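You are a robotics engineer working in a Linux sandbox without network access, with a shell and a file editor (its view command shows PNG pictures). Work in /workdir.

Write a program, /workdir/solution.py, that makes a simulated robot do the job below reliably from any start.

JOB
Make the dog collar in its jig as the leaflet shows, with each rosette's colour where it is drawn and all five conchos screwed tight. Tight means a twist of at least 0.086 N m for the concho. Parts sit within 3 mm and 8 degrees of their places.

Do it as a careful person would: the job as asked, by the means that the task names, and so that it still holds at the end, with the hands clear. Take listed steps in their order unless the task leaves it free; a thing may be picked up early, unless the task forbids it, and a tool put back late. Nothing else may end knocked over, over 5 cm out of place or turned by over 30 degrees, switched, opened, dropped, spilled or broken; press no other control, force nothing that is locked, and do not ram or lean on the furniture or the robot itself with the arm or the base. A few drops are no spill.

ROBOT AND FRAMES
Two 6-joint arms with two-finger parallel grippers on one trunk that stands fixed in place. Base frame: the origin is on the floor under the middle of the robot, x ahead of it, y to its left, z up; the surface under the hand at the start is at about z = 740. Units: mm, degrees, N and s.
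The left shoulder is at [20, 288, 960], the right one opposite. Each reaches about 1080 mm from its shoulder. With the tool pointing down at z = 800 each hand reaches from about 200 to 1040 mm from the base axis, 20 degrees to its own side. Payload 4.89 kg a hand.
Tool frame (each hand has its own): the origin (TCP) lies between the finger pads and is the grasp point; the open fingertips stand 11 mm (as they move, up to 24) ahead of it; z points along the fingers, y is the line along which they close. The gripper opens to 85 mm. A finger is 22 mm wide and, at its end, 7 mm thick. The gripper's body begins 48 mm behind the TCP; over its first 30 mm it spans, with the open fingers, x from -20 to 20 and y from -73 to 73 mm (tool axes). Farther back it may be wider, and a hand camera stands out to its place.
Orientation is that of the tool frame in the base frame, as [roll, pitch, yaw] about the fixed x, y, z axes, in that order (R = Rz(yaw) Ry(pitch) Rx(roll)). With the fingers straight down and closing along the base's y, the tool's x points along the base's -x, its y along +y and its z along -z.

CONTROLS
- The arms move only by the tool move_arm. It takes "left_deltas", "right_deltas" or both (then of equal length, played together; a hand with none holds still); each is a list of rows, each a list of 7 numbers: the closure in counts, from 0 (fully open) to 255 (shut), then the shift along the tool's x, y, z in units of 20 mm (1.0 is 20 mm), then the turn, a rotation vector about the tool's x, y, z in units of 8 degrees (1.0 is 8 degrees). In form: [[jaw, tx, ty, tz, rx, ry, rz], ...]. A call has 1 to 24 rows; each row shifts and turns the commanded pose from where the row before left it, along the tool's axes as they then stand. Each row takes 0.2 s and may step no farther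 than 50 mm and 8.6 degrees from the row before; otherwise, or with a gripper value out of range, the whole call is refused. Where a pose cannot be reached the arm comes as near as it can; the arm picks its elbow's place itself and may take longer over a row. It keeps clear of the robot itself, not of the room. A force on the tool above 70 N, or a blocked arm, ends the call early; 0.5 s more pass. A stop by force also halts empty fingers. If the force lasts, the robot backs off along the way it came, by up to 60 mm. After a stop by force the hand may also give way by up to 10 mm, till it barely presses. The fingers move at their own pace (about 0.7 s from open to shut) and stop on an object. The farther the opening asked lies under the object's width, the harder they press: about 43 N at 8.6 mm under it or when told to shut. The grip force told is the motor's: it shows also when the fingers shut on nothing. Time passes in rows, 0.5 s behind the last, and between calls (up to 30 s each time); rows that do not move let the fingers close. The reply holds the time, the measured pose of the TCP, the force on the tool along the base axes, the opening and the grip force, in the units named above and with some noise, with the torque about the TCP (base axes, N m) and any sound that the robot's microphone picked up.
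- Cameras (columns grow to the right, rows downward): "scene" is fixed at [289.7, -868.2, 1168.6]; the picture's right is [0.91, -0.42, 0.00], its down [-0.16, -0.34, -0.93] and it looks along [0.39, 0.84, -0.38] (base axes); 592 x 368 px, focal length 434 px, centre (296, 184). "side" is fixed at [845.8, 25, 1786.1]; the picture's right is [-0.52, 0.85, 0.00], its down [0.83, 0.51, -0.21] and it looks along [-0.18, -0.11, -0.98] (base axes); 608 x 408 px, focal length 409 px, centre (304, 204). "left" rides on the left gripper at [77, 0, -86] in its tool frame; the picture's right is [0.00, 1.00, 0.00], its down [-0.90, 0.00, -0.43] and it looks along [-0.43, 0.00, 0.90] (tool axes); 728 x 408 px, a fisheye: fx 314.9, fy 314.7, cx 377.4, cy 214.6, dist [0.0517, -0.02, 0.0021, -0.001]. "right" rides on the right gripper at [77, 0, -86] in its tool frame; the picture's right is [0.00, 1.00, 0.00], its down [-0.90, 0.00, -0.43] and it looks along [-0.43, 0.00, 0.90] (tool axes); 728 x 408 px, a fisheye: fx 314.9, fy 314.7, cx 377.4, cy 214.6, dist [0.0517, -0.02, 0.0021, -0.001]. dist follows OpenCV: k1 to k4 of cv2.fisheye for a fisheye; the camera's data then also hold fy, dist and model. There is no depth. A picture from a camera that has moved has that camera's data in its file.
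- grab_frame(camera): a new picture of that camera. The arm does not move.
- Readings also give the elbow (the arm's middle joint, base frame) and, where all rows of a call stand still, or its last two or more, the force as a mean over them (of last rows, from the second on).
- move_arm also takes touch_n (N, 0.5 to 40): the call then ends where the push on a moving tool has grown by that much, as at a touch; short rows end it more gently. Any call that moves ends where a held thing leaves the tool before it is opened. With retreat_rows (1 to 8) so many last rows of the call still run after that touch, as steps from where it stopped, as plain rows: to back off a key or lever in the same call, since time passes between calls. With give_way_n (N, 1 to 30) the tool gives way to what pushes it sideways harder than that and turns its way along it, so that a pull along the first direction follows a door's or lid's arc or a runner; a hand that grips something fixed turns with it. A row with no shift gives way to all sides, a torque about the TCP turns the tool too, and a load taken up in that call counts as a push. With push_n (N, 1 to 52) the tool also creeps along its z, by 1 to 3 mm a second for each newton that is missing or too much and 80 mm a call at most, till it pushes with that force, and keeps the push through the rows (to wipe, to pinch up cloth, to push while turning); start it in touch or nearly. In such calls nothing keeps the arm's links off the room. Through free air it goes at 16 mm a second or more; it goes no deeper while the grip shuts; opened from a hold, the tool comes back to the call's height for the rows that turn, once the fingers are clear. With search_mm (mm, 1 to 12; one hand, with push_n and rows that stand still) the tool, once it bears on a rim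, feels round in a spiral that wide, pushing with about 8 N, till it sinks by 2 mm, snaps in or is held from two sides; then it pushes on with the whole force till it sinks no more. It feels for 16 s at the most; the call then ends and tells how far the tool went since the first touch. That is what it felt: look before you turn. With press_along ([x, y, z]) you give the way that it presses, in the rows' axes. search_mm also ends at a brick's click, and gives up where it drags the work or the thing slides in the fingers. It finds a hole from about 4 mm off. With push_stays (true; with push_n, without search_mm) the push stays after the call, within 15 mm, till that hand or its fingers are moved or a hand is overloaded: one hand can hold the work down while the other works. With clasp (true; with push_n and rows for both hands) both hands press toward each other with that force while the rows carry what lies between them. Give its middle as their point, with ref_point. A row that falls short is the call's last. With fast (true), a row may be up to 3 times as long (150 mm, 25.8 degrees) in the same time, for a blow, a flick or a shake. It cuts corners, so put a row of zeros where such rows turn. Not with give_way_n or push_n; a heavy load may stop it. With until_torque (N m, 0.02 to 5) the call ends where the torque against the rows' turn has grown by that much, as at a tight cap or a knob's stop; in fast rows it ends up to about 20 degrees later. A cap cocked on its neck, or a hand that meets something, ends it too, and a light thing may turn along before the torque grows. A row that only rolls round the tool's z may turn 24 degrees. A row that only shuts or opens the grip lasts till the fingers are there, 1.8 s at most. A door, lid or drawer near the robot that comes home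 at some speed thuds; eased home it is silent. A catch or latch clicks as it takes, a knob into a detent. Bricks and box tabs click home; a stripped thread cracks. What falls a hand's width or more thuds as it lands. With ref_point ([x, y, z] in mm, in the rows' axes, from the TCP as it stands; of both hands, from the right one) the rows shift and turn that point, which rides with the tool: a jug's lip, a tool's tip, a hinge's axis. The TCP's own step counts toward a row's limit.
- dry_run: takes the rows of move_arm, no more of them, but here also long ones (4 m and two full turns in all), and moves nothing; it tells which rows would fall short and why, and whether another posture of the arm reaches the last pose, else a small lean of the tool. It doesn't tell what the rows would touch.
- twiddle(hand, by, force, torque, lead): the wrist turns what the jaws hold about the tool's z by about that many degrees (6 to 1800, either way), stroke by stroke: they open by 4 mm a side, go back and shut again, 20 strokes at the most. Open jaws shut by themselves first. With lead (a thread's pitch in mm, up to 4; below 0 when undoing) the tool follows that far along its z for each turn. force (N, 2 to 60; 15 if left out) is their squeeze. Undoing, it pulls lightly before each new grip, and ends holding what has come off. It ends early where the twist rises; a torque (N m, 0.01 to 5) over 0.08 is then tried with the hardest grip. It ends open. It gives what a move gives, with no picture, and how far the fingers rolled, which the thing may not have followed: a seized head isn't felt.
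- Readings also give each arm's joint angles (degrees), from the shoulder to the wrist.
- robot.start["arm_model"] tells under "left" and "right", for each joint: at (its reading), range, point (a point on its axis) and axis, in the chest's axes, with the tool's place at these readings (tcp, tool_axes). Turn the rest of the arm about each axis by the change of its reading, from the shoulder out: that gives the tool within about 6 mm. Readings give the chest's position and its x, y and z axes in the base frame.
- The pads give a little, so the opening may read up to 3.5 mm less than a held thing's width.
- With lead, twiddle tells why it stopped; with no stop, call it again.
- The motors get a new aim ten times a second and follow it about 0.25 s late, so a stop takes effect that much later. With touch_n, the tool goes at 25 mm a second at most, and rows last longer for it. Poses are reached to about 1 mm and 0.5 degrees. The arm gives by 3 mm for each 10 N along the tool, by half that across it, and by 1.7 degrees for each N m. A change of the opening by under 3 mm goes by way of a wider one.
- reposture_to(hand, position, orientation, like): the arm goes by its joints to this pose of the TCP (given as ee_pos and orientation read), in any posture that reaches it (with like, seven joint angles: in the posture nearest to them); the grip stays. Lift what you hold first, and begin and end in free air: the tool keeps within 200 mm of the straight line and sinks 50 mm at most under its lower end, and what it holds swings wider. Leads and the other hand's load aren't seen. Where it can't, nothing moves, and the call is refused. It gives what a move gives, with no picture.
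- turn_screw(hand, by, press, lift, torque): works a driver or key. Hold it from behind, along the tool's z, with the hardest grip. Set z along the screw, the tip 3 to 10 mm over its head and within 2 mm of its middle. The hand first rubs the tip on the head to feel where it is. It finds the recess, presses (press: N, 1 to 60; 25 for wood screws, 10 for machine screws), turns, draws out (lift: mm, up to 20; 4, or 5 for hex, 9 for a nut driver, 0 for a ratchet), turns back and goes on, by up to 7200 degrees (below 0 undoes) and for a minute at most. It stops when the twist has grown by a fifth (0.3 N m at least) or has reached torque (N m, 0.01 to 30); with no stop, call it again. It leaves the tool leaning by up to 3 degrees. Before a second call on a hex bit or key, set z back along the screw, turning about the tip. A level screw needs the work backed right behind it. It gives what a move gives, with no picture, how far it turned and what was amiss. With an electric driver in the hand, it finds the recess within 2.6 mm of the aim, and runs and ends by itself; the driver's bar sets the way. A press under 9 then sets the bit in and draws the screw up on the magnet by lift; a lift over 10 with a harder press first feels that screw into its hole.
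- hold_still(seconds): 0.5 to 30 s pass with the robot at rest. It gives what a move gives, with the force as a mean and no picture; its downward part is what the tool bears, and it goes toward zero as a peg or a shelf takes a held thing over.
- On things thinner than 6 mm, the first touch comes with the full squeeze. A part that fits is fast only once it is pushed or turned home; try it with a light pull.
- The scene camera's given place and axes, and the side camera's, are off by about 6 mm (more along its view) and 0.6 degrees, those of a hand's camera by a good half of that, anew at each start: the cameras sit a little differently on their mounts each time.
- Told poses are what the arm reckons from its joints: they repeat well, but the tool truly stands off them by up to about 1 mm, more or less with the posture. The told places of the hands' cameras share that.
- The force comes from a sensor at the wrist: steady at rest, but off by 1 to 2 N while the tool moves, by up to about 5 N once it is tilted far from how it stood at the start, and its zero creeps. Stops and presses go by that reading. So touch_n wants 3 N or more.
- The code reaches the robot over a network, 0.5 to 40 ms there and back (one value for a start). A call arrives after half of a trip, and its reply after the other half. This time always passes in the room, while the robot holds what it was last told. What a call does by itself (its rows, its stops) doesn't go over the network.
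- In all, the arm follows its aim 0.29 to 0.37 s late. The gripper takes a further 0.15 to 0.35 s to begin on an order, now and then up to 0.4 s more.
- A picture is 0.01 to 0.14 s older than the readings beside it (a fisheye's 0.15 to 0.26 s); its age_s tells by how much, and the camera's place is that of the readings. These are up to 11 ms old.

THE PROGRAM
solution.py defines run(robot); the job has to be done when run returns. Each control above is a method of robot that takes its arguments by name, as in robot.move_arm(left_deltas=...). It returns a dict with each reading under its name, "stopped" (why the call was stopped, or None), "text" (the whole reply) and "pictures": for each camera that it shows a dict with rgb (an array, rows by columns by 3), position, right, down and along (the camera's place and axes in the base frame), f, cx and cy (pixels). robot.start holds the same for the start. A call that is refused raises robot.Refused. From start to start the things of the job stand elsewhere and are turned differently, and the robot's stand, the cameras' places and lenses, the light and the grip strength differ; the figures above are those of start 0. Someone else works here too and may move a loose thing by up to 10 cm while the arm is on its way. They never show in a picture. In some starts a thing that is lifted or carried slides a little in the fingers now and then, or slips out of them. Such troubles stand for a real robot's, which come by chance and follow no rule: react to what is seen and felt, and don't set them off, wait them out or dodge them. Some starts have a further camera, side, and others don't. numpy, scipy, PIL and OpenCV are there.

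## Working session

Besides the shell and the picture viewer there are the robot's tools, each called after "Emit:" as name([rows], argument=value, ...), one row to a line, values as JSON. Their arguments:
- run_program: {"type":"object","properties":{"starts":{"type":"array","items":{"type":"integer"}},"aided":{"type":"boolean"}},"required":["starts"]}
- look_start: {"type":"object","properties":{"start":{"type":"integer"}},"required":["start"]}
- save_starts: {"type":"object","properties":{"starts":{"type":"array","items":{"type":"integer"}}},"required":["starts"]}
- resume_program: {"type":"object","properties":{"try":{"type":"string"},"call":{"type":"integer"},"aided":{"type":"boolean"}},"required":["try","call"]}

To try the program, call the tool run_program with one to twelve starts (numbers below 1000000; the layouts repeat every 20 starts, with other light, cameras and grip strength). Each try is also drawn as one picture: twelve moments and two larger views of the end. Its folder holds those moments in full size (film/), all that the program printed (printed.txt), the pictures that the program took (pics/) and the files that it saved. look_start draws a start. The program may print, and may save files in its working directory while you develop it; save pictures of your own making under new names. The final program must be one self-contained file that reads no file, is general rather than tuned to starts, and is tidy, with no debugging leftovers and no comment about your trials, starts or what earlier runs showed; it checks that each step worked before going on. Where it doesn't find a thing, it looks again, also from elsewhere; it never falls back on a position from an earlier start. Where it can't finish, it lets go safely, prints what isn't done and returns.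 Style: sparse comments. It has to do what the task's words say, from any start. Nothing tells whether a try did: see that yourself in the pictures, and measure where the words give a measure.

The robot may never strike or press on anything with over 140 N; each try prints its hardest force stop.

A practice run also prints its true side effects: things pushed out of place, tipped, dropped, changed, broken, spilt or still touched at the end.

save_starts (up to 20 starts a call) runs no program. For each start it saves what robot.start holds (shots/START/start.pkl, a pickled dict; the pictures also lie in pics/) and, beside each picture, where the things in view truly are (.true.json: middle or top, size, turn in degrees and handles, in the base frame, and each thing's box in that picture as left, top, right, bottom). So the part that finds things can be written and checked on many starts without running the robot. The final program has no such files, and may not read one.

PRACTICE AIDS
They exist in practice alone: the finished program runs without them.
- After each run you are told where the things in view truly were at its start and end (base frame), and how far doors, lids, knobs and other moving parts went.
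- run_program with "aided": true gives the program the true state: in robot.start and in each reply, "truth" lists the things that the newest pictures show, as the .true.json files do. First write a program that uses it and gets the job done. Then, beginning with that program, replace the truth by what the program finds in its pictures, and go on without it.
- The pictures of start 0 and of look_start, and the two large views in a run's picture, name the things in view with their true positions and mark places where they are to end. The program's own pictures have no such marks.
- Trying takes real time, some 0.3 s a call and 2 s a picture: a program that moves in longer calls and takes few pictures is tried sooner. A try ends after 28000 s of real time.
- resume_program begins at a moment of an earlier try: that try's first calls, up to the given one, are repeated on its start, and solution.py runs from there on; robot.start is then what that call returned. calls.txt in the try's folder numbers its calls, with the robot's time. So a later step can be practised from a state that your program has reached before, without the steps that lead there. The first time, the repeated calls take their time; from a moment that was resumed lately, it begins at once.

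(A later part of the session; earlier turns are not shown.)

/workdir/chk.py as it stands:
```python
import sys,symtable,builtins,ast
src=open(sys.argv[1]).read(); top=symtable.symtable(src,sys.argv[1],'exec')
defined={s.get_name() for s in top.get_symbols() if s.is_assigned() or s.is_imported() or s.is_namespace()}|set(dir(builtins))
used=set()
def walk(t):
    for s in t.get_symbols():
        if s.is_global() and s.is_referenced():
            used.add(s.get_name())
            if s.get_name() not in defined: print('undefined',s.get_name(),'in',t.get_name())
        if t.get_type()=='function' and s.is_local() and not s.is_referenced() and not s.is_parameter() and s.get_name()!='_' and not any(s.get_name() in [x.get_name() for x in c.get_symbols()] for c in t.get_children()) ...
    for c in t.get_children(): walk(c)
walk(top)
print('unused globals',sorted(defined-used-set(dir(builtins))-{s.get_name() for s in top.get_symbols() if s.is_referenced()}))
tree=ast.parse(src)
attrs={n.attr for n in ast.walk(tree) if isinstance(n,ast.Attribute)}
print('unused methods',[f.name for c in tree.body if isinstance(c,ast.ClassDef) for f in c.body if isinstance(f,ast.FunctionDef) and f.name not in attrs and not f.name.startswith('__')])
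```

```bash
cd /workdir; ls; cat build.sh; wc -l src/*.py; cat src/p1.py
```

```text
an.py
base.py
body.py
build.sh
cal1.py
cam.py
chk.py
ed.py
f_ros.py
f_strip.py
faults.py
final.py
held.py
ik.py
keep_dev.py
keep_sol.py
lg.py
lv.sh
m1.py
montage.py
pics
rh.py
runs
shots
solution.py
src
st.py
start0
t1.py
t2.py
t3.py
t4.py
t5.py
t6.py
t7.py
t8.py
th.py
tl.py
ts.py
v
#!/bin/bash
cd /workdir; cat src/p1.py src/p2.py > final.py; python3 chk.py final.py | grep -v "mean in find_bar\|in calibrate\|\['run'\]\|methods \[\]"
if [ "$1" = final ]; then cp final.py solution.py; else cat final.py src/dev.py $1 > solution.py; fi
python3 -c "import solution" && wc -l final.py
   103 src/dev.py
   580 src/p1.py
   555 src/p1_017.py
   685 src/p2.py
   597 src/p2_017.py
  2520 total
"""Assemble the concho dog collar in its jig, with the two hand cameras and touch.

Places are in mm in the bench frame, which each arm measures for itself: the origin is on
the board under the middle post, x points away from the robot, y runs along the posts.
"""
import math
from collections import namedtuple
from contextlib import suppress
from itertools import cycle

import cv2
import numpy as np
from scipy.optimize import least_squares
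from scipy.spatial.transform import Rotation as Rot

UP = np.array([0.0, 0.0, 1.0])
LEVEL = Rot.identity()
TABLE, AHEAD = 740.0, 535.0
CAMERA_ARM = 77.0
CLEAR_Z = 75.0

# The board, the jig and the parts.
BOARD_X, BOARD_Y, MAT_Z = (-70.0, 180.0), 370.0, -12.0
JIG_X, JIG_Y, JIG_Z = 27.5, 215.0, 16.0
POSTS, POST_TOP = (-112.0, -56.0, 0.0, 56.0, 112.0), 33.2
PEG_Z, REST_Z, HOLE_Z = 9.0, 10.0, 13.0
REST_X, REST_Y, GAPS = (65.0, 165.0), 78.0, (-140.0, -28.0, 28.0, 140.0)
STONE_Z, RIM_Z, THREAD_Z = 8.6, 3.0, 30.4
STROKE, SEATING_TURN, TIGHT = 115.0, 800.0, 0.086
HUES = {"cream": -56, "teal": 181, "red": -4, "orange": -40, "green": 207}

# seat: the underside's height in the collar; grip: the fingertips' height over the underside;
# rest: a strip's x on its rests.
Part = namedtuple("Part", "name width thick seat grip length rest", defaults=[None, None])
FACE = Part("face strap", 28.0, 3.5, 15.8, -2.5, 290.0, 85.0)
INLAY = Part("inlay strip", 15.0, 2.0, 19.3, -2.5, 276.0, 145.0)
LARGE = Part("large rosette", 40.0, 3.5, 21.3, -2.0)
SMALL = Part("small rosette", 30.0, 3.0, 24.8, -2.0)
CONCHO = Part("concho", 22.0, 9.5, 27.8, 1.5)

# The leaflet's colours, post by post.
PATTERN = {LARGE: ("cream", "teal", "cream", "teal", "cream"),
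           SMALL: ("teal", "red", "red", "red", "teal")}

# Where a camera looks down from to survey its half of the bench.
PEG_STATIONS = ((-35, 295),)
NEAR_STATIONS = ((-92, 90), (-92, 330), (118, 330), (118, 90))
FAR_STATIONS = ((-170, 160), (-170, 430), (10, 430), (150, 430), (150, 190), (10, 190), (10, 20))

Spot = namedtuple("Spot", "at width contrast spread")
Lead = namedtuple("Lead", "at score part colour")


class Pose(namedtuple("Pose", "at turn")):
    def __mul__(self, other):
        return Pose(self.at + self.turn.apply(other.at), self.turn * other.turn)

    def inv(self):
        return Pose(-self.turn.inv().apply(self.at), self.turn.inv())

    def along(self, x=0.0, y=0.0, z=0.0):
        return Pose(self.at + self.turn.apply([x, y, z]), self.turn)


class Trouble(Exception):
    """A step did not work out."""


def about(axis, degrees):
    return Rot.from_euler(axis, degrees, degrees=True)


def down(yaw=0.0, lean=0.0):
    """Fingers down. At yaw 0 the camera is on the robot's side; a positive lean lowers it."""
    return about("z", yaw) * about("y", 180.0 - lean)


def heading(turn):
    x, y, _ = turn.apply([0, 1, 0])
    return math.degrees(math.atan2(-x, y))


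def tilt(turn):
    return math.degrees(math.acos(np.clip(turn.apply(UP)[2], -1, 1)))


def wrap(angle, period):
    return (angle + period / 2) % period - period / 2


def downhill(turn):
    """The direction in which a tilted part's face slopes down."""
    x, y, _ = turn.apply(UP)
    return math.degrees(math.atan2(y, x))


def apart(a, b):
    return math.hypot(a[0] - b[0], a[1] - b[1])


def raised(point, z):
    return np.array([point[0], point[1], z], float)


def fingertip(opening):
    """How far the fingertips stand ahead of the TCP."""
    return 24.0 + 57.15 * (math.sqrt(1 - (opening / 114.3 - 0.1028) ** 2) - 0.9947)


def on_board(points, margin=0.0):
    x, y = points[..., 0], points[..., 1]
    return (x > BOARD_X[0] - margin) & (x < BOARD_X[1] + margin) & (abs(y) < BOARD_Y + margin)


def on_jig(points, margin=0.0):
    return (abs(points[..., 0]) < JIG_X + margin) & (abs(points[..., 1]) < JIG_Y + margin)


def ground(point):
    return JIG_Z if on_jig(point) else 0.0 if on_board(point) else MAT_Z


def between_rests(point):
    return REST_X[0] < point[0] < REST_X[1] and abs(point[1]) < REST_Y


def span(half, step):
    return np.arange(-round(half / step), round(half / step) + 1) * step


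def circle(count):
    angles = np.arange(count) * 2 * np.pi / count
    return np.column_stack([np.cos(angles), np.sin(angles), np.zeros(count)])


# ---------------------------------------------------------------- pictures

def camera_axes(picture):
    return Rot.from_matrix(np.column_stack([picture[k] for k in ("right", "down", "along")]))


class Patch:
    """What a view shows at a grid of points: log lightness and, as a complex number, colour."""

    def __init__(self, view, points):
        self.points = points
        pixels = view.pixels(points).astype(np.float32)
        rgb = cv2.remap(view.rgb, pixels, None, cv2.INTER_CUBIC).clip(0, 255)
        logs = np.log(rgb + 10)
        self.light = logs.mean(-1)
        unclipped = ((5.56 - self.light) / 0.08).clip(0, 1)
        self.chroma = logs[..., 0] - logs[..., 1] + 1j * (logs[..., 2] - logs[..., 1]) - unclipped * view.grey
        framed = ((pixels > 2) & (pixels < np.array(view.rgb.shape[1::-1]) - 3)).all(-1)
        lit = np.linalg.norm((pixels - view.middle) / view.focal, axis=-1) < 1.13
        self.seen = framed & lit & ~view.hidden(points)

    def within(self, reach):
        rows, columns = self.seen.shape
        return np.linalg.norm(self.points - self.points[rows // 2, columns // 2], axis=-1) <= reach

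    def tint(self, colour):
        turned = self.chroma * np.exp(-1j * math.radians(HUES[colour]))
        return (turned.real - 2 * abs(turned.imag)).clip(0).astype(np.float32)

    def shows(self, colour):
        sheen = 0.55 * (self.light - 5.2).clip(0) if colour == "cream" else 0
        return self.tint(colour) + sheen > 0.12

    def paint(self, colour):
        """Tint on a linear scale, where blur does not shift an edge."""
        return self.tint(colour) * np.exp(self.light)

    def layers(self):
        shine = np.exp(self.light)
        return [shine, shine * self.chroma.real, shine * self.chroma.imag]

    def blackness(self):
        return (-self.light - abs(self.chroma)).astype(np.float32)

    def between_rails(self):
        """Low on narrow bright lines, such as the sides of the jig."""
        return -cv2.morphologyEx(self.light, cv2.MORPH_TOPHAT, np.ones((11, 11), np.uint8))


class View:
    """A fisheye picture together with the pose of the hand that took it."""

    def __init__(self, picture, arm):
        self.rgb = cv2.GaussianBlur(picture["rgb"].astype(np.float32), (0, 0), 0.6)
        self.focal = np.array([picture["f"], picture["fy"]])
        self.middle = np.array([picture["cx"], picture["cy"]])
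        self.dist = [*picture["dist"][::-1], 1.0]
        self.tool, self.opening = arm.pose, arm.opening
        self.told = Pose(arm.pose.at, arm.bench.turn.inv() * camera_axes(picture))
        self.place(arm.mount)
        self.grey = arm.grey
        board = self.plan([np.mean(BOARD_X), 0, 0], (120, 360), 6)
        bare = board.seen & ~on_jig(board.points, 15) & (abs(board.chroma) < 0.3)
        if bare.sum() > 50:
            self.grey += complex(np.median(board.chroma.real[bare]), np.median(board.chroma.imag[bare]))

    def place(self, mount):
        """Set the camera by its offset from the TCP and the error of its told axes."""
        self.eye, turn = self.told * Pose(mount[:3], Rot.from_rotvec(mount[3:], degrees=True))
        self.axes = turn.as_matrix()

    def pixels(self, points):
        local = (points - self.eye) @ self.axes
        radial = np.hypot(local[..., 0], local[..., 1]) + 1e-9
        angle = np.arctan2(radial, local[..., 2]).clip(0, 1.7)
        scale = angle * np.polyval(self.dist, angle ** 2) / radial
        return local[..., :2] * scale[..., None] * self.focal + self.middle

    def hidden(self, points):
        """Whether the gripper stands between the camera and the points."""
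        axes = self.tool.turn.as_matrix()
        eye = (self.eye - self.tool.at) @ axes
        rays = (points - self.eye) @ axes
        hidden = np.zeros(points.shape[:-1], bool)
        for face in (12.0, -12.0):
            share = (face - eye[0]) / np.minimum(rays[..., 0], -1e-6)
            y, z = abs(eye[1] + share * rays[..., 1]), eye[2] + share * rays[..., 2]
            beside = y - self.opening / 2
            finger = (beside > -0.5) & (z < fingertip(self.opening) + 3) & ((beside < 22) | (z < -15))
            hidden |= (share < 1) & (finger | (z < -45))
        return hidden

    def plan(self, centre, half, step, turn=LEVEL):
        """A rectified patch round a point; rows run along x, columns along y."""
        half_x, half_y = np.broadcast_to(half, 2)
        ex, ey, _ = turn.as_matrix().T
        return Patch(self, centre + span(half_x, step)[:, None, None] * ex
                     + span(half_y, step)[:, None] * ey)

    def onto(self, points, centre, normal=UP):
        """Slide points along their lines of sight onto a plane."""
        rays = points - self.eye
        return self.eye + rays * (((centre - self.eye) @ normal) / (rays @ normal))[..., None]


def ring_mean(image, step, inner, outer, sector=None):
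    x, y = np.meshgrid(span(outer, step), span(outer, step))
    kernel = (np.hypot(x, y) >= inner) & (np.hypot(x, y) <= outer)
    if sector is not None:
        kernel &= abs(wrap(np.degrees(np.arctan2(y, x)) - sector, 360)) <= 22.5
    kernel = kernel.astype(np.float32) / kernel.sum()
    return cv2.filter2D(image.astype(np.float32), -1, kernel, borderType=cv2.BORDER_REPLICATE)


def peak(patch, score, allowed=True):
    index = np.unravel_index(np.where(allowed, score, -np.inf).argmax(), score.shape)
    return patch.points[index], float(score[index])


def peaks(patch, score, least, gap):
    found = []
    score = np.where(patch.seen, score, -np.inf)
    while score.max() > least:
        found.append(peak(patch, score))
        score[np.linalg.norm(patch.points - found[-1][0], axis=-1) < gap] = -np.inf
    return found


def find_spot(view, guess, radius, layers, search, turn=LEVEL):
    """The round patch near a guess that differs most from its surround, or None."""
    step = radius / 12
    patch = view.plan(guess, search + 2 * radius, step, turn)
    image = np.dstack(layers(patch))
    around, squares = (np.atleast_3d(ring_mean(a, step, 1.3 * radius, 1.8 * radius)) for a in (image, image ** 2))
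    change = np.atleast_3d(ring_mean(image, step, 0, 0.8 * radius)) - around
    score = np.linalg.norm(change, axis=-1) - 1.5 * np.sqrt((squares - around ** 2).sum(-1).clip(0))
    at, _ = peak(patch, score, patch.within(search))
    for _ in range(3):
        patch = view.plan(at, 2 * radius, step, turn)
        image = np.dstack(layers(patch))
        reach = np.linalg.norm(patch.points - at, axis=-1) / radius
        outside = np.median(image[abs(reach - 1.55) < 0.25], axis=0)
        change = np.median(image[reach < 0.6], axis=0) - outside
        if not change.any() or patch.seen[reach < 1].mean() < 0.9:
            return None
        share = (image - outside) @ change / (change @ change)
        weight = (3 * share - 1).clip(0, 1) * (reach < 1.5)
        at = np.tensordot(weight, patch.points, 2) / weight.sum()
    if (share[abs(reach - 1.65) < 0.2] > 0.6).mean() > 0.1:
        return None
    spread = np.cov(patch.points.reshape(-1, 3).T, aweights=weight.ravel())
    return Spot(at, 2 * step * math.sqrt(weight.sum() / np.pi), change, spread)


def crossing(views, points):
    """The point nearest to the lines of sight through the points, and by how much they miss it."""
    rays = [(p - v.eye) / np.linalg.norm(p - v.eye) for v, p in zip(views, points)]
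    across = [np.eye(3) - np.outer(ray, ray) for ray in rays]
    at = np.linalg.solve(sum(across), sum(m @ v.eye for m, v in zip(across, views)))
    return at, max(np.linalg.norm(m @ (at - v.eye)) for m, v in zip(across, views))


def steepest(profiles, places):
    """Where each profile falls fastest, and how fast."""
    slopes = -np.gradient(cv2.GaussianBlur(profiles.astype(np.float32), (9, 1), 1.5), axis=1)
    best = slopes.argmax(1)
    return places[best], slopes[np.arange(len(best)), best]


# ---------------------------------------------------------------- strips and posts

def leather(part):
    return (lambda patch: patch.paint("orange") / 120) if part is FACE else Patch.blackness


def find_bar(view, centre, search, feature, width, length, least):
    """The best straight bar of a feature whose middle is near a point, or None."""
    step, best = 2.0, (least, None)
    patch = view.plan(centre, search + length / 2, step)
    image, seen = feature(patch), patch.seen.astype(np.float32)
    middle = (len(image) - 1) / 2
    near = patch.within(search)
    side, piece = round((width / 2 + 5) / step), round(length / 6 / step)
    for yaw in range(-90, 90, 2):
        warp = cv2.getRotationMatrix2D((middle, middle), -yaw, 1)
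        turned, clear = (cv2.warpAffine(a, warp, image.shape) for a in (image, seen))
        core, flank = cv2.blur(turned, (1, round(0.3 * width / step) * 2 + 1)), cv2.blur(turned, (3, 3))
        edge = (core - np.maximum(np.roll(flank, side, 0), np.roll(flank, -side, 0))).clip(0, 4 * least)
        edge[cv2.blur(clear, (3, 2 * side + 1)) < 0.9] = 0
        mean = cv2.blur(edge, (piece, 1))
        pieces = np.sort([np.roll(mean, round(k * piece), 1) for k in np.arange(-2.5, 3)], axis=0)
        score = cv2.blur(edge, (round(length / 2 / step) * 2 + 1, 3)) * (pieces[1] > least) * near
        row, column = np.unravel_index(score.argmax(), score.shape)
        if score[row, column] > best[0]:
            turn = about("z", yaw)
            at = centre + turn.apply([(row - middle) * step, (column - middle) * step, 0])
            best = (score[row, column], Pose(at, turn))
    return best[1]


def fit_strip(view, part, pose):
    """Fit a strip's edges and ends; its apparent length gives its height. None if it is not there."""
    at, turn = pose
    stations, sides = np.linspace(-0.42, 0.42, 15) * part.length, np.array([[1], [-1]])
    for reach in (22.0, 5.0):
        across, along = span(part.width / 2 + 6, 0.25), span(part.length / 2 + reach, 0.25)
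        image = leather(part)(view.plan(at, (across[-1], along[-1]), 0.25, turn))
        profiles = np.array([image[:, abs(along - s) < 5].mean(1) for s in stations])
        outer = across > part.width / 2 - 6
        edges, falls = np.stack([steepest(profiles[:, ::side][:, outer], across[outer]) for side in (1, -1)], 1)
        plus, minus = np.median(edges, axis=1)
        line = least_squares(lambda p: (np.polyval(p[:2], stations) + sides * (p[2] - edges)).ravel(),
                             [0, (plus - minus) / 2, (plus + minus) / 2], loss="cauchy", f_scale=0.3)
        spine = image[abs(across - line.x[1]) < 0.3 * part.width].mean(0)
        outer = along > part.length / 2 - reach
        ends, _ = steepest(np.array([spine[outer], spine[::-1][outer]]), along[outer])
        at = at + turn.apply([line.x[1], (ends[0] - ends[1]) / 2, 0])
        turn = turn * about("z", -math.degrees(line.x[0]))
        at = view.eye + (at - view.eye) * part.length / ends.sum()
    straight = ((abs(line.fun.reshape(2, -1)) < 0.7) & (falls > 0.012)).mean(1)
    fits = straight.mean() > 0.6 and straight.min() > 0.3 and 0.7 < 2 * line.x[2] / part.width < 1.2
    return Pose(at, turn) if fits else None


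def find_hole(view, guess, search, turn=LEVEL):
    spot = find_spot(view, guess, 2.8, Patch.layers, search, turn)
    round_hole = spot and 4 < spot.width < 7 and np.trace(spot.spread) < 0.15 * spot.width ** 2
    return spot.at if round_hole and np.linalg.norm(spot.contrast) > 6 else None


def fit_held_strip(view, pose):
    """The pose of a strip in the hand, from its holes. The fingers leave it free to slide and pitch."""
    holes = {y: find_hole(view, pose.along(y=y).at, 14, pose.turn) for y in POSTS}
    holes = {y: at for y, at in holes.items() if at is not None}
    if not holes:
        return None
    seen, layout = np.array(list(holes.values())), np.outer(list(holes), [0, 1, 0])
    trust = (seen - view.eye)[:, 2] ** 2 / ((seen - view.eye) ** 2).sum(1)

    def moved(p):
        return pose * Pose([0, p[0], p[1]], about("x", p[2]))

    def misfit(p, stiffness):
        at, turn = moved(p)
        gaps = (view.onto(seen, at, turn.apply(UP)) - at - turn.apply(layout)) @ turn.apply([0, 1, 0])
        return np.r_[gaps * trust, stiffness * p * [0.1, 1, 1]]

    fit = least_squares(misfit, np.zeros(3), args=(3.0,))
    if abs(fit.fun).max() > 0.7:
        fit = least_squares(misfit, fit.x, args=(0.03,))
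    return moved(fit.x) if abs(fit.fun).max() < 1 else None


def find_post(view, guess, search):
    """The top of a post that is seen from above, by its concentric edges, or None."""
    step = 0.1
    patch = view.plan(guess, search + 5, step)
    layers = np.dstack([patch.light, 0.6 * patch.chroma.real, 0.6 * patch.chroma.imag])
    detail = cv2.GaussianBlur(layers, (0, 0), 2) - cv2.GaussianBlur(layers, (0, 0), 15)
    rows, columns = np.gradient(detail, step, axis=(0, 1))
    energy = (rows ** 2 + columns ** 2).sum(-1)
    edges, busy = ((rows + 1j * columns) ** 2).sum(-1) / (energy + 0.04), energy / (energy + 0.04)
    around = span(3.6, step)[:, None] + 1j * span(3.6, step)
    rings = np.interp(abs(around), (0.8, 1.6, 2.4, 3.6), (0, 1, 1, 0)) * np.exp(2j * np.angle(around))
    rings /= abs(rings).sum()
    score = cv2.filter2D(edges.real, -1, rings.real) + cv2.filter2D(edges.imag, -1, rings.imag)
    score += (ring_mean(busy, step, 0, 2.8) - ring_mean(busy, step, 3.8, 5)) / 2
    at, score = peak(patch, score, patch.within(search))
    return at if score > 0.33 else None


def find_post_row(view, jig):
    """The middle of the five posts, near that of the jig."""
    patch = view.plan(raised(jig.at, POST_TOP), (14, 190), 0.5, jig.turn)
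    shine = np.exp(patch.light)
    score = ring_mean(shine, 0.5, 0, 1.7) - ring_mean(shine, 0.5, 2.3, 3.0)
    widened = cv2.dilate(score, np.ones((7, 17), np.uint8))
    comb = np.sort([np.roll(widened, round(y / 0.5), 1) for y in POSTS], axis=0)
    return peak(patch, comb[0] + comb[1] + score / 10, abs(span(190, 0.5)) < 70)[0]


# ---------------------------------------------------------------- rosettes

def spot_rosettes(view):
    patch = view.plan(raised(view.eye, REST_Z) + [60, 0, 0], (170, 240), 1.0)
    leads = []
    for part, colours in PATTERN.items():
        for colour in sorted(set(colours)):
            inner, outer, beyond = (ring_mean(patch.shows(colour), 1, a * part.width, b * part.width)
                                    for a, b in ((0.15, 0.3), (0.3, 0.43), (0.6, 0.7)))
            found = peaks(patch, np.minimum(inner, outer) - 1.5 * beyond, 0.4, part.width)
            leads += [Lead(at, score, part, colour) for at, score in found if at[0] < BOARD_X[1] + 70]
    return leads


def fit_rosette(views, part, colour, pose, stiffness=0.0):
    """Fit a rosette's scalloped outline; the result has a petal on its x axis. None if it is not there."""
    spokes, radius = circle(96), 0.474 * part.width
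    at, turn = pose
    for reach in (7.0, 3.5, 2.5):
        radii, edges = radius + span(reach, 0.15), []
        for view in views:
            patch = Patch(view, at + turn.apply(spokes)[:, None] * radii[:, None])
            found, _ = steepest(patch.paint(colour), radii)
            beyond, tint = radii - found[:, None], patch.tint(colour)
            inner = (tint * (beyond < -0.5)).sum(1) / (beyond < -0.5).sum(1).clip(1)
            outer = (tint * (beyond > 0.5)).sum(1) / (beyond > 0.5).sum(1).clip(1)
            good = (inner > 0.12) & (outer < 0.6 * inner) & (patch.seen | (abs(beyond) > 1)).all(1)
            edges.append((at + turn.apply(spokes) * found[:, None])[good])
        if min(map(len, edges)) < 25:
            return None

        def moved(p):
            return Pose(pose.at + p[:3], pose.turn * about("xy", p[3:5]))

        def misfit(p):
            centre, axes = moved(p)
            gaps = [stiffness * p[2:3], (0.02 + stiffness / 3) * p[3:5]]
            for view, points in zip(views, edges):
                flat = axes.inv().apply(view.onto(points, centre, axes.apply(UP)) - centre)
                sight = axes.inv().apply(centre - view.eye)
                angle, reached = np.arctan2(flat[:, 1], flat[:, 0]), np.hypot(flat[:, 0], flat[:, 1])
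                wall = 0.2 * part.thick * abs(flat @ sight / reached / sight[2])
                gaps.append(reached - radius - wall - p[5] * np.cos(12 * angle) - p[6] * np.sin(12 * angle))
            return np.concatenate(gaps)

        fit = least_squares(misfit, np.zeros(7), loss="soft_l1", f_scale=0.3)
        at, turn = moved(fit.x)
    if (abs(fit.fun) < 0.8).mean() < 0.7 or math.hypot(*fit.x[5:]) < 0.008 * part.width:
        return None
    return Pose(at, turn * about("z", math.degrees(math.atan2(fit.x[6], fit.x[5])) / 12))


def shows_rosette(view, part, colour, pose):
    rings = circle(24)[:, None] * np.array([0.2, 0.28, 0.36])[:, None] * part.width
    return Patch(view, pose.at + rings @ pose.turn.as_matrix().T).shows(colour).mean() > 0.85


def locate_rosette(views, part, colour, lead):
    """Fit a rosette that may lie higher than thought, or lean on something."""
    for turn in [LEVEL] + [about("yz", (35, yaw)) for yaw in range(0, 360, 60)]:
        for z in (REST_Z, JIG_Z + 8, ground(lead)):
            rosette = fit_rosette(views, part, colour, Pose(raised(lead, z), turn))
            rosette = rosette and fit_rosette(views, part, colour, rosette)
            if rosette and shows_rosette(views[0], part, colour, rosette):
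                return rosette
    return None


# ---------------------------------------------------------------- conchos

def find_stone(view, guess, search):
    spot = find_spot(view, guess, 4.3, lambda patch: [patch.tint("teal")], search)
    return spot if spot and 3 < spot.width < 11.5 and spot.contrast[0] > 0.1 else None


def rim_score(patch, step):
    """How well a grey disc of a concho's size stands out at each point."""
    layers = (patch.light, 2 * patch.chroma.real, 2 * patch.chroma.imag)
    gradients = [np.gradient(cv2.GaussianBlur(a.astype(np.float32), (0, 0), 0.5 / step), step) for a in layers]
    sectors = []
    for sector in range(0, 360, 45):
        sin, cos = math.sin(math.radians(sector)), math.cos(math.radians(sector))
        edge = np.sqrt(sum((sin * rows + cos * columns) ** 2 for rows, columns in gradients))
        sectors.append(ring_mean(edge, step, 10.0, 11.5, sector) - ring_mean(edge, step, 14.0, 16.0, sector))
    colourful = ring_mean(abs(patch.chroma), step, 6, 9)
    return np.sort(sectors, axis=0)[1:5].mean(0) * ((0.2 - colourful) / 0.1).clip(0, 1)


def spot_conchos(view):
    """Likely conchos with a score each; those that show their stone score over 1."""
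    patch = view.plan(raised(view.eye, 0) + [55, 0, 0], (135, 190), 0.75)
    teal = patch.tint("teal")
    stones = ring_mean(teal, 0.75, 0, 3) - 2 * ring_mean(teal, 0.75, 7, 11)
    found = [(at, 1 + score) for at, score in peaks(patch, stones, 0.08, 15)]
    found += [(at, score) for at, score in peaks(patch, rim_score(patch, 0.75), 0.03, 15)
              if all(apart(at, stone) > 15 for stone, _ in found)]
    leads = []
    for at, score in found:
        around = Patch(view, at + circle(32)[:, None] * np.array([16.0, 20.0, 24.0])[:, None])
        floor = (around.tint("green") > 0.1) | on_board(around.points, 8)
        metal = Patch(view, at + circle(24)[:, None] * np.array([6.5, 8.0, 9.5])[:, None])
        at = view.onto(at, raised(at, ground(at) + STONE_Z))
        rosette = on_jig(at, 10) and np.percentile(abs(metal.chroma), 75) > 0.25
        if floor.mean() > 0.6 and around.seen.mean() > 0.7 and not rosette:
            leads.append(Lead(at, score, CONCHO, "silver"))
    return leads


def facing(views, stones):
    """How a concho is turned, from how foreshortened its stone looks in the views."""
    def misfit(turn):
        normal, total = turn.apply(UP), 0.0
        for view, stone in zip(views, stones):
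            ray = stone.at - view.eye
            flatten = np.eye(3) - np.outer(ray / ray[2], UP)
            shape = flatten @ (np.eye(3) - 0.93 * np.outer(normal, normal)) @ flatten.T
            gap = np.linalg.norm(shape / np.trace(shape) - stone.spread / np.trace(stone.spread))
            total += math.sqrt(gap + 0.05) + 0.002 * stone.width * normal @ ray / np.linalg.norm(ray)
        return total

    return min((about("yz", (lean, yaw)) for lean in range(0, 91, 10) for yaw in range(-180, 180, 5)), key=misfit)


def fit_concho(views, guess):
    """A concho's middle and turn, from a view from above and slanting ones. None if there is none."""
    floor = ground(guess)
    patch = views[0].plan(raised(guess, floor + RIM_Z), 30, 0.3)
    rim, score = peak(patch, rim_score(patch, 0.3), patch.within(14))
    sights = [(view, stone) for view in views if (stone := find_stone(view, guess, 14))]
    if len(sights) >= 2:
        views, stones = zip(*sights)
        at, miss = crossing(views, [stone.at for stone in stones])
        if miss < 2.5 and at[2] > floor + 3:
            turn = facing(views, stones)
            if score > 0.06 and apart(at, rim) < (3 if tilt(turn) < 25 else 1.5):
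                at, turn = raised(rim, at[2]), LEVEL
            return Pose(at, turn if tilt(turn) > 25 else LEVEL).along(z=CONCHO.thick / 2 - STONE_Z)
    if score < 0.1:
        return None
    upright = any(apart(view.onto(stone.at, raised(rim, floor + STONE_Z)), rim) < 2.5 for view, stone in sights)
    return Pose(raised(rim, floor + CONCHO.thick / 2), LEVEL if upright else about("x", 180))


def free_grips(view, at, floor, width, yaws, shifts):
    """Each yaw with its best shift along the tool's x, those with most room for the fingers first."""
    step, radius = 0.5, width / 2
    patch = view.plan(raised(at, floor + 6), radius + 28, step)
    outside = ~patch.within(radius + 2) & ~on_jig(patch.points) & patch.seen
    coloured = (abs(patch.chroma) > 0.2) & (patch.tint("green") < 0.05)
    things = (coloured | (patch.light > np.median(patch.light) + 0.4)) & outside
    things = cv2.morphologyEx(things.astype(np.uint8), cv2.MORPH_OPEN, np.ones((5, 5), np.uint8)) > 0
    things |= (on_board(patch.points) & (floor < -4)) | (on_jig(patch.points) & (floor < JIG_Z - 4))
    for y in POSTS:
        things |= np.hypot(patch.points[..., 0], patch.points[..., 1] - y) < CONCHO.width / 2
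    room = step * (cv2.distanceTransform((~things).astype(np.uint8), cv2.DIST_L2, 5).clip(0, 10)
                   - cv2.distanceTransform(things.astype(np.uint8), cv2.DIST_L2, 5).clip(0, 20))
    fingers = np.array([[x, sign * (radius + y), 0] for x in span(11, 2.75) for y in (1, 6, 11) for sign in (-1, 1)])

    def merit(grip):
        cells = down(grip[0]).apply(fingers + [grip[1], 0, 0]) / step + len(room) // 2
        cells = cells.round().astype(int)
        return room[cells[:, 0], cells[:, 1]].min() - 0.35 * abs(grip[1]) - abs(grip[0]) / 100

    return sorted((max(((yaw, shift) for shift in shifts), key=merit) for yaw in yaws), key=merit, reverse=True)
```

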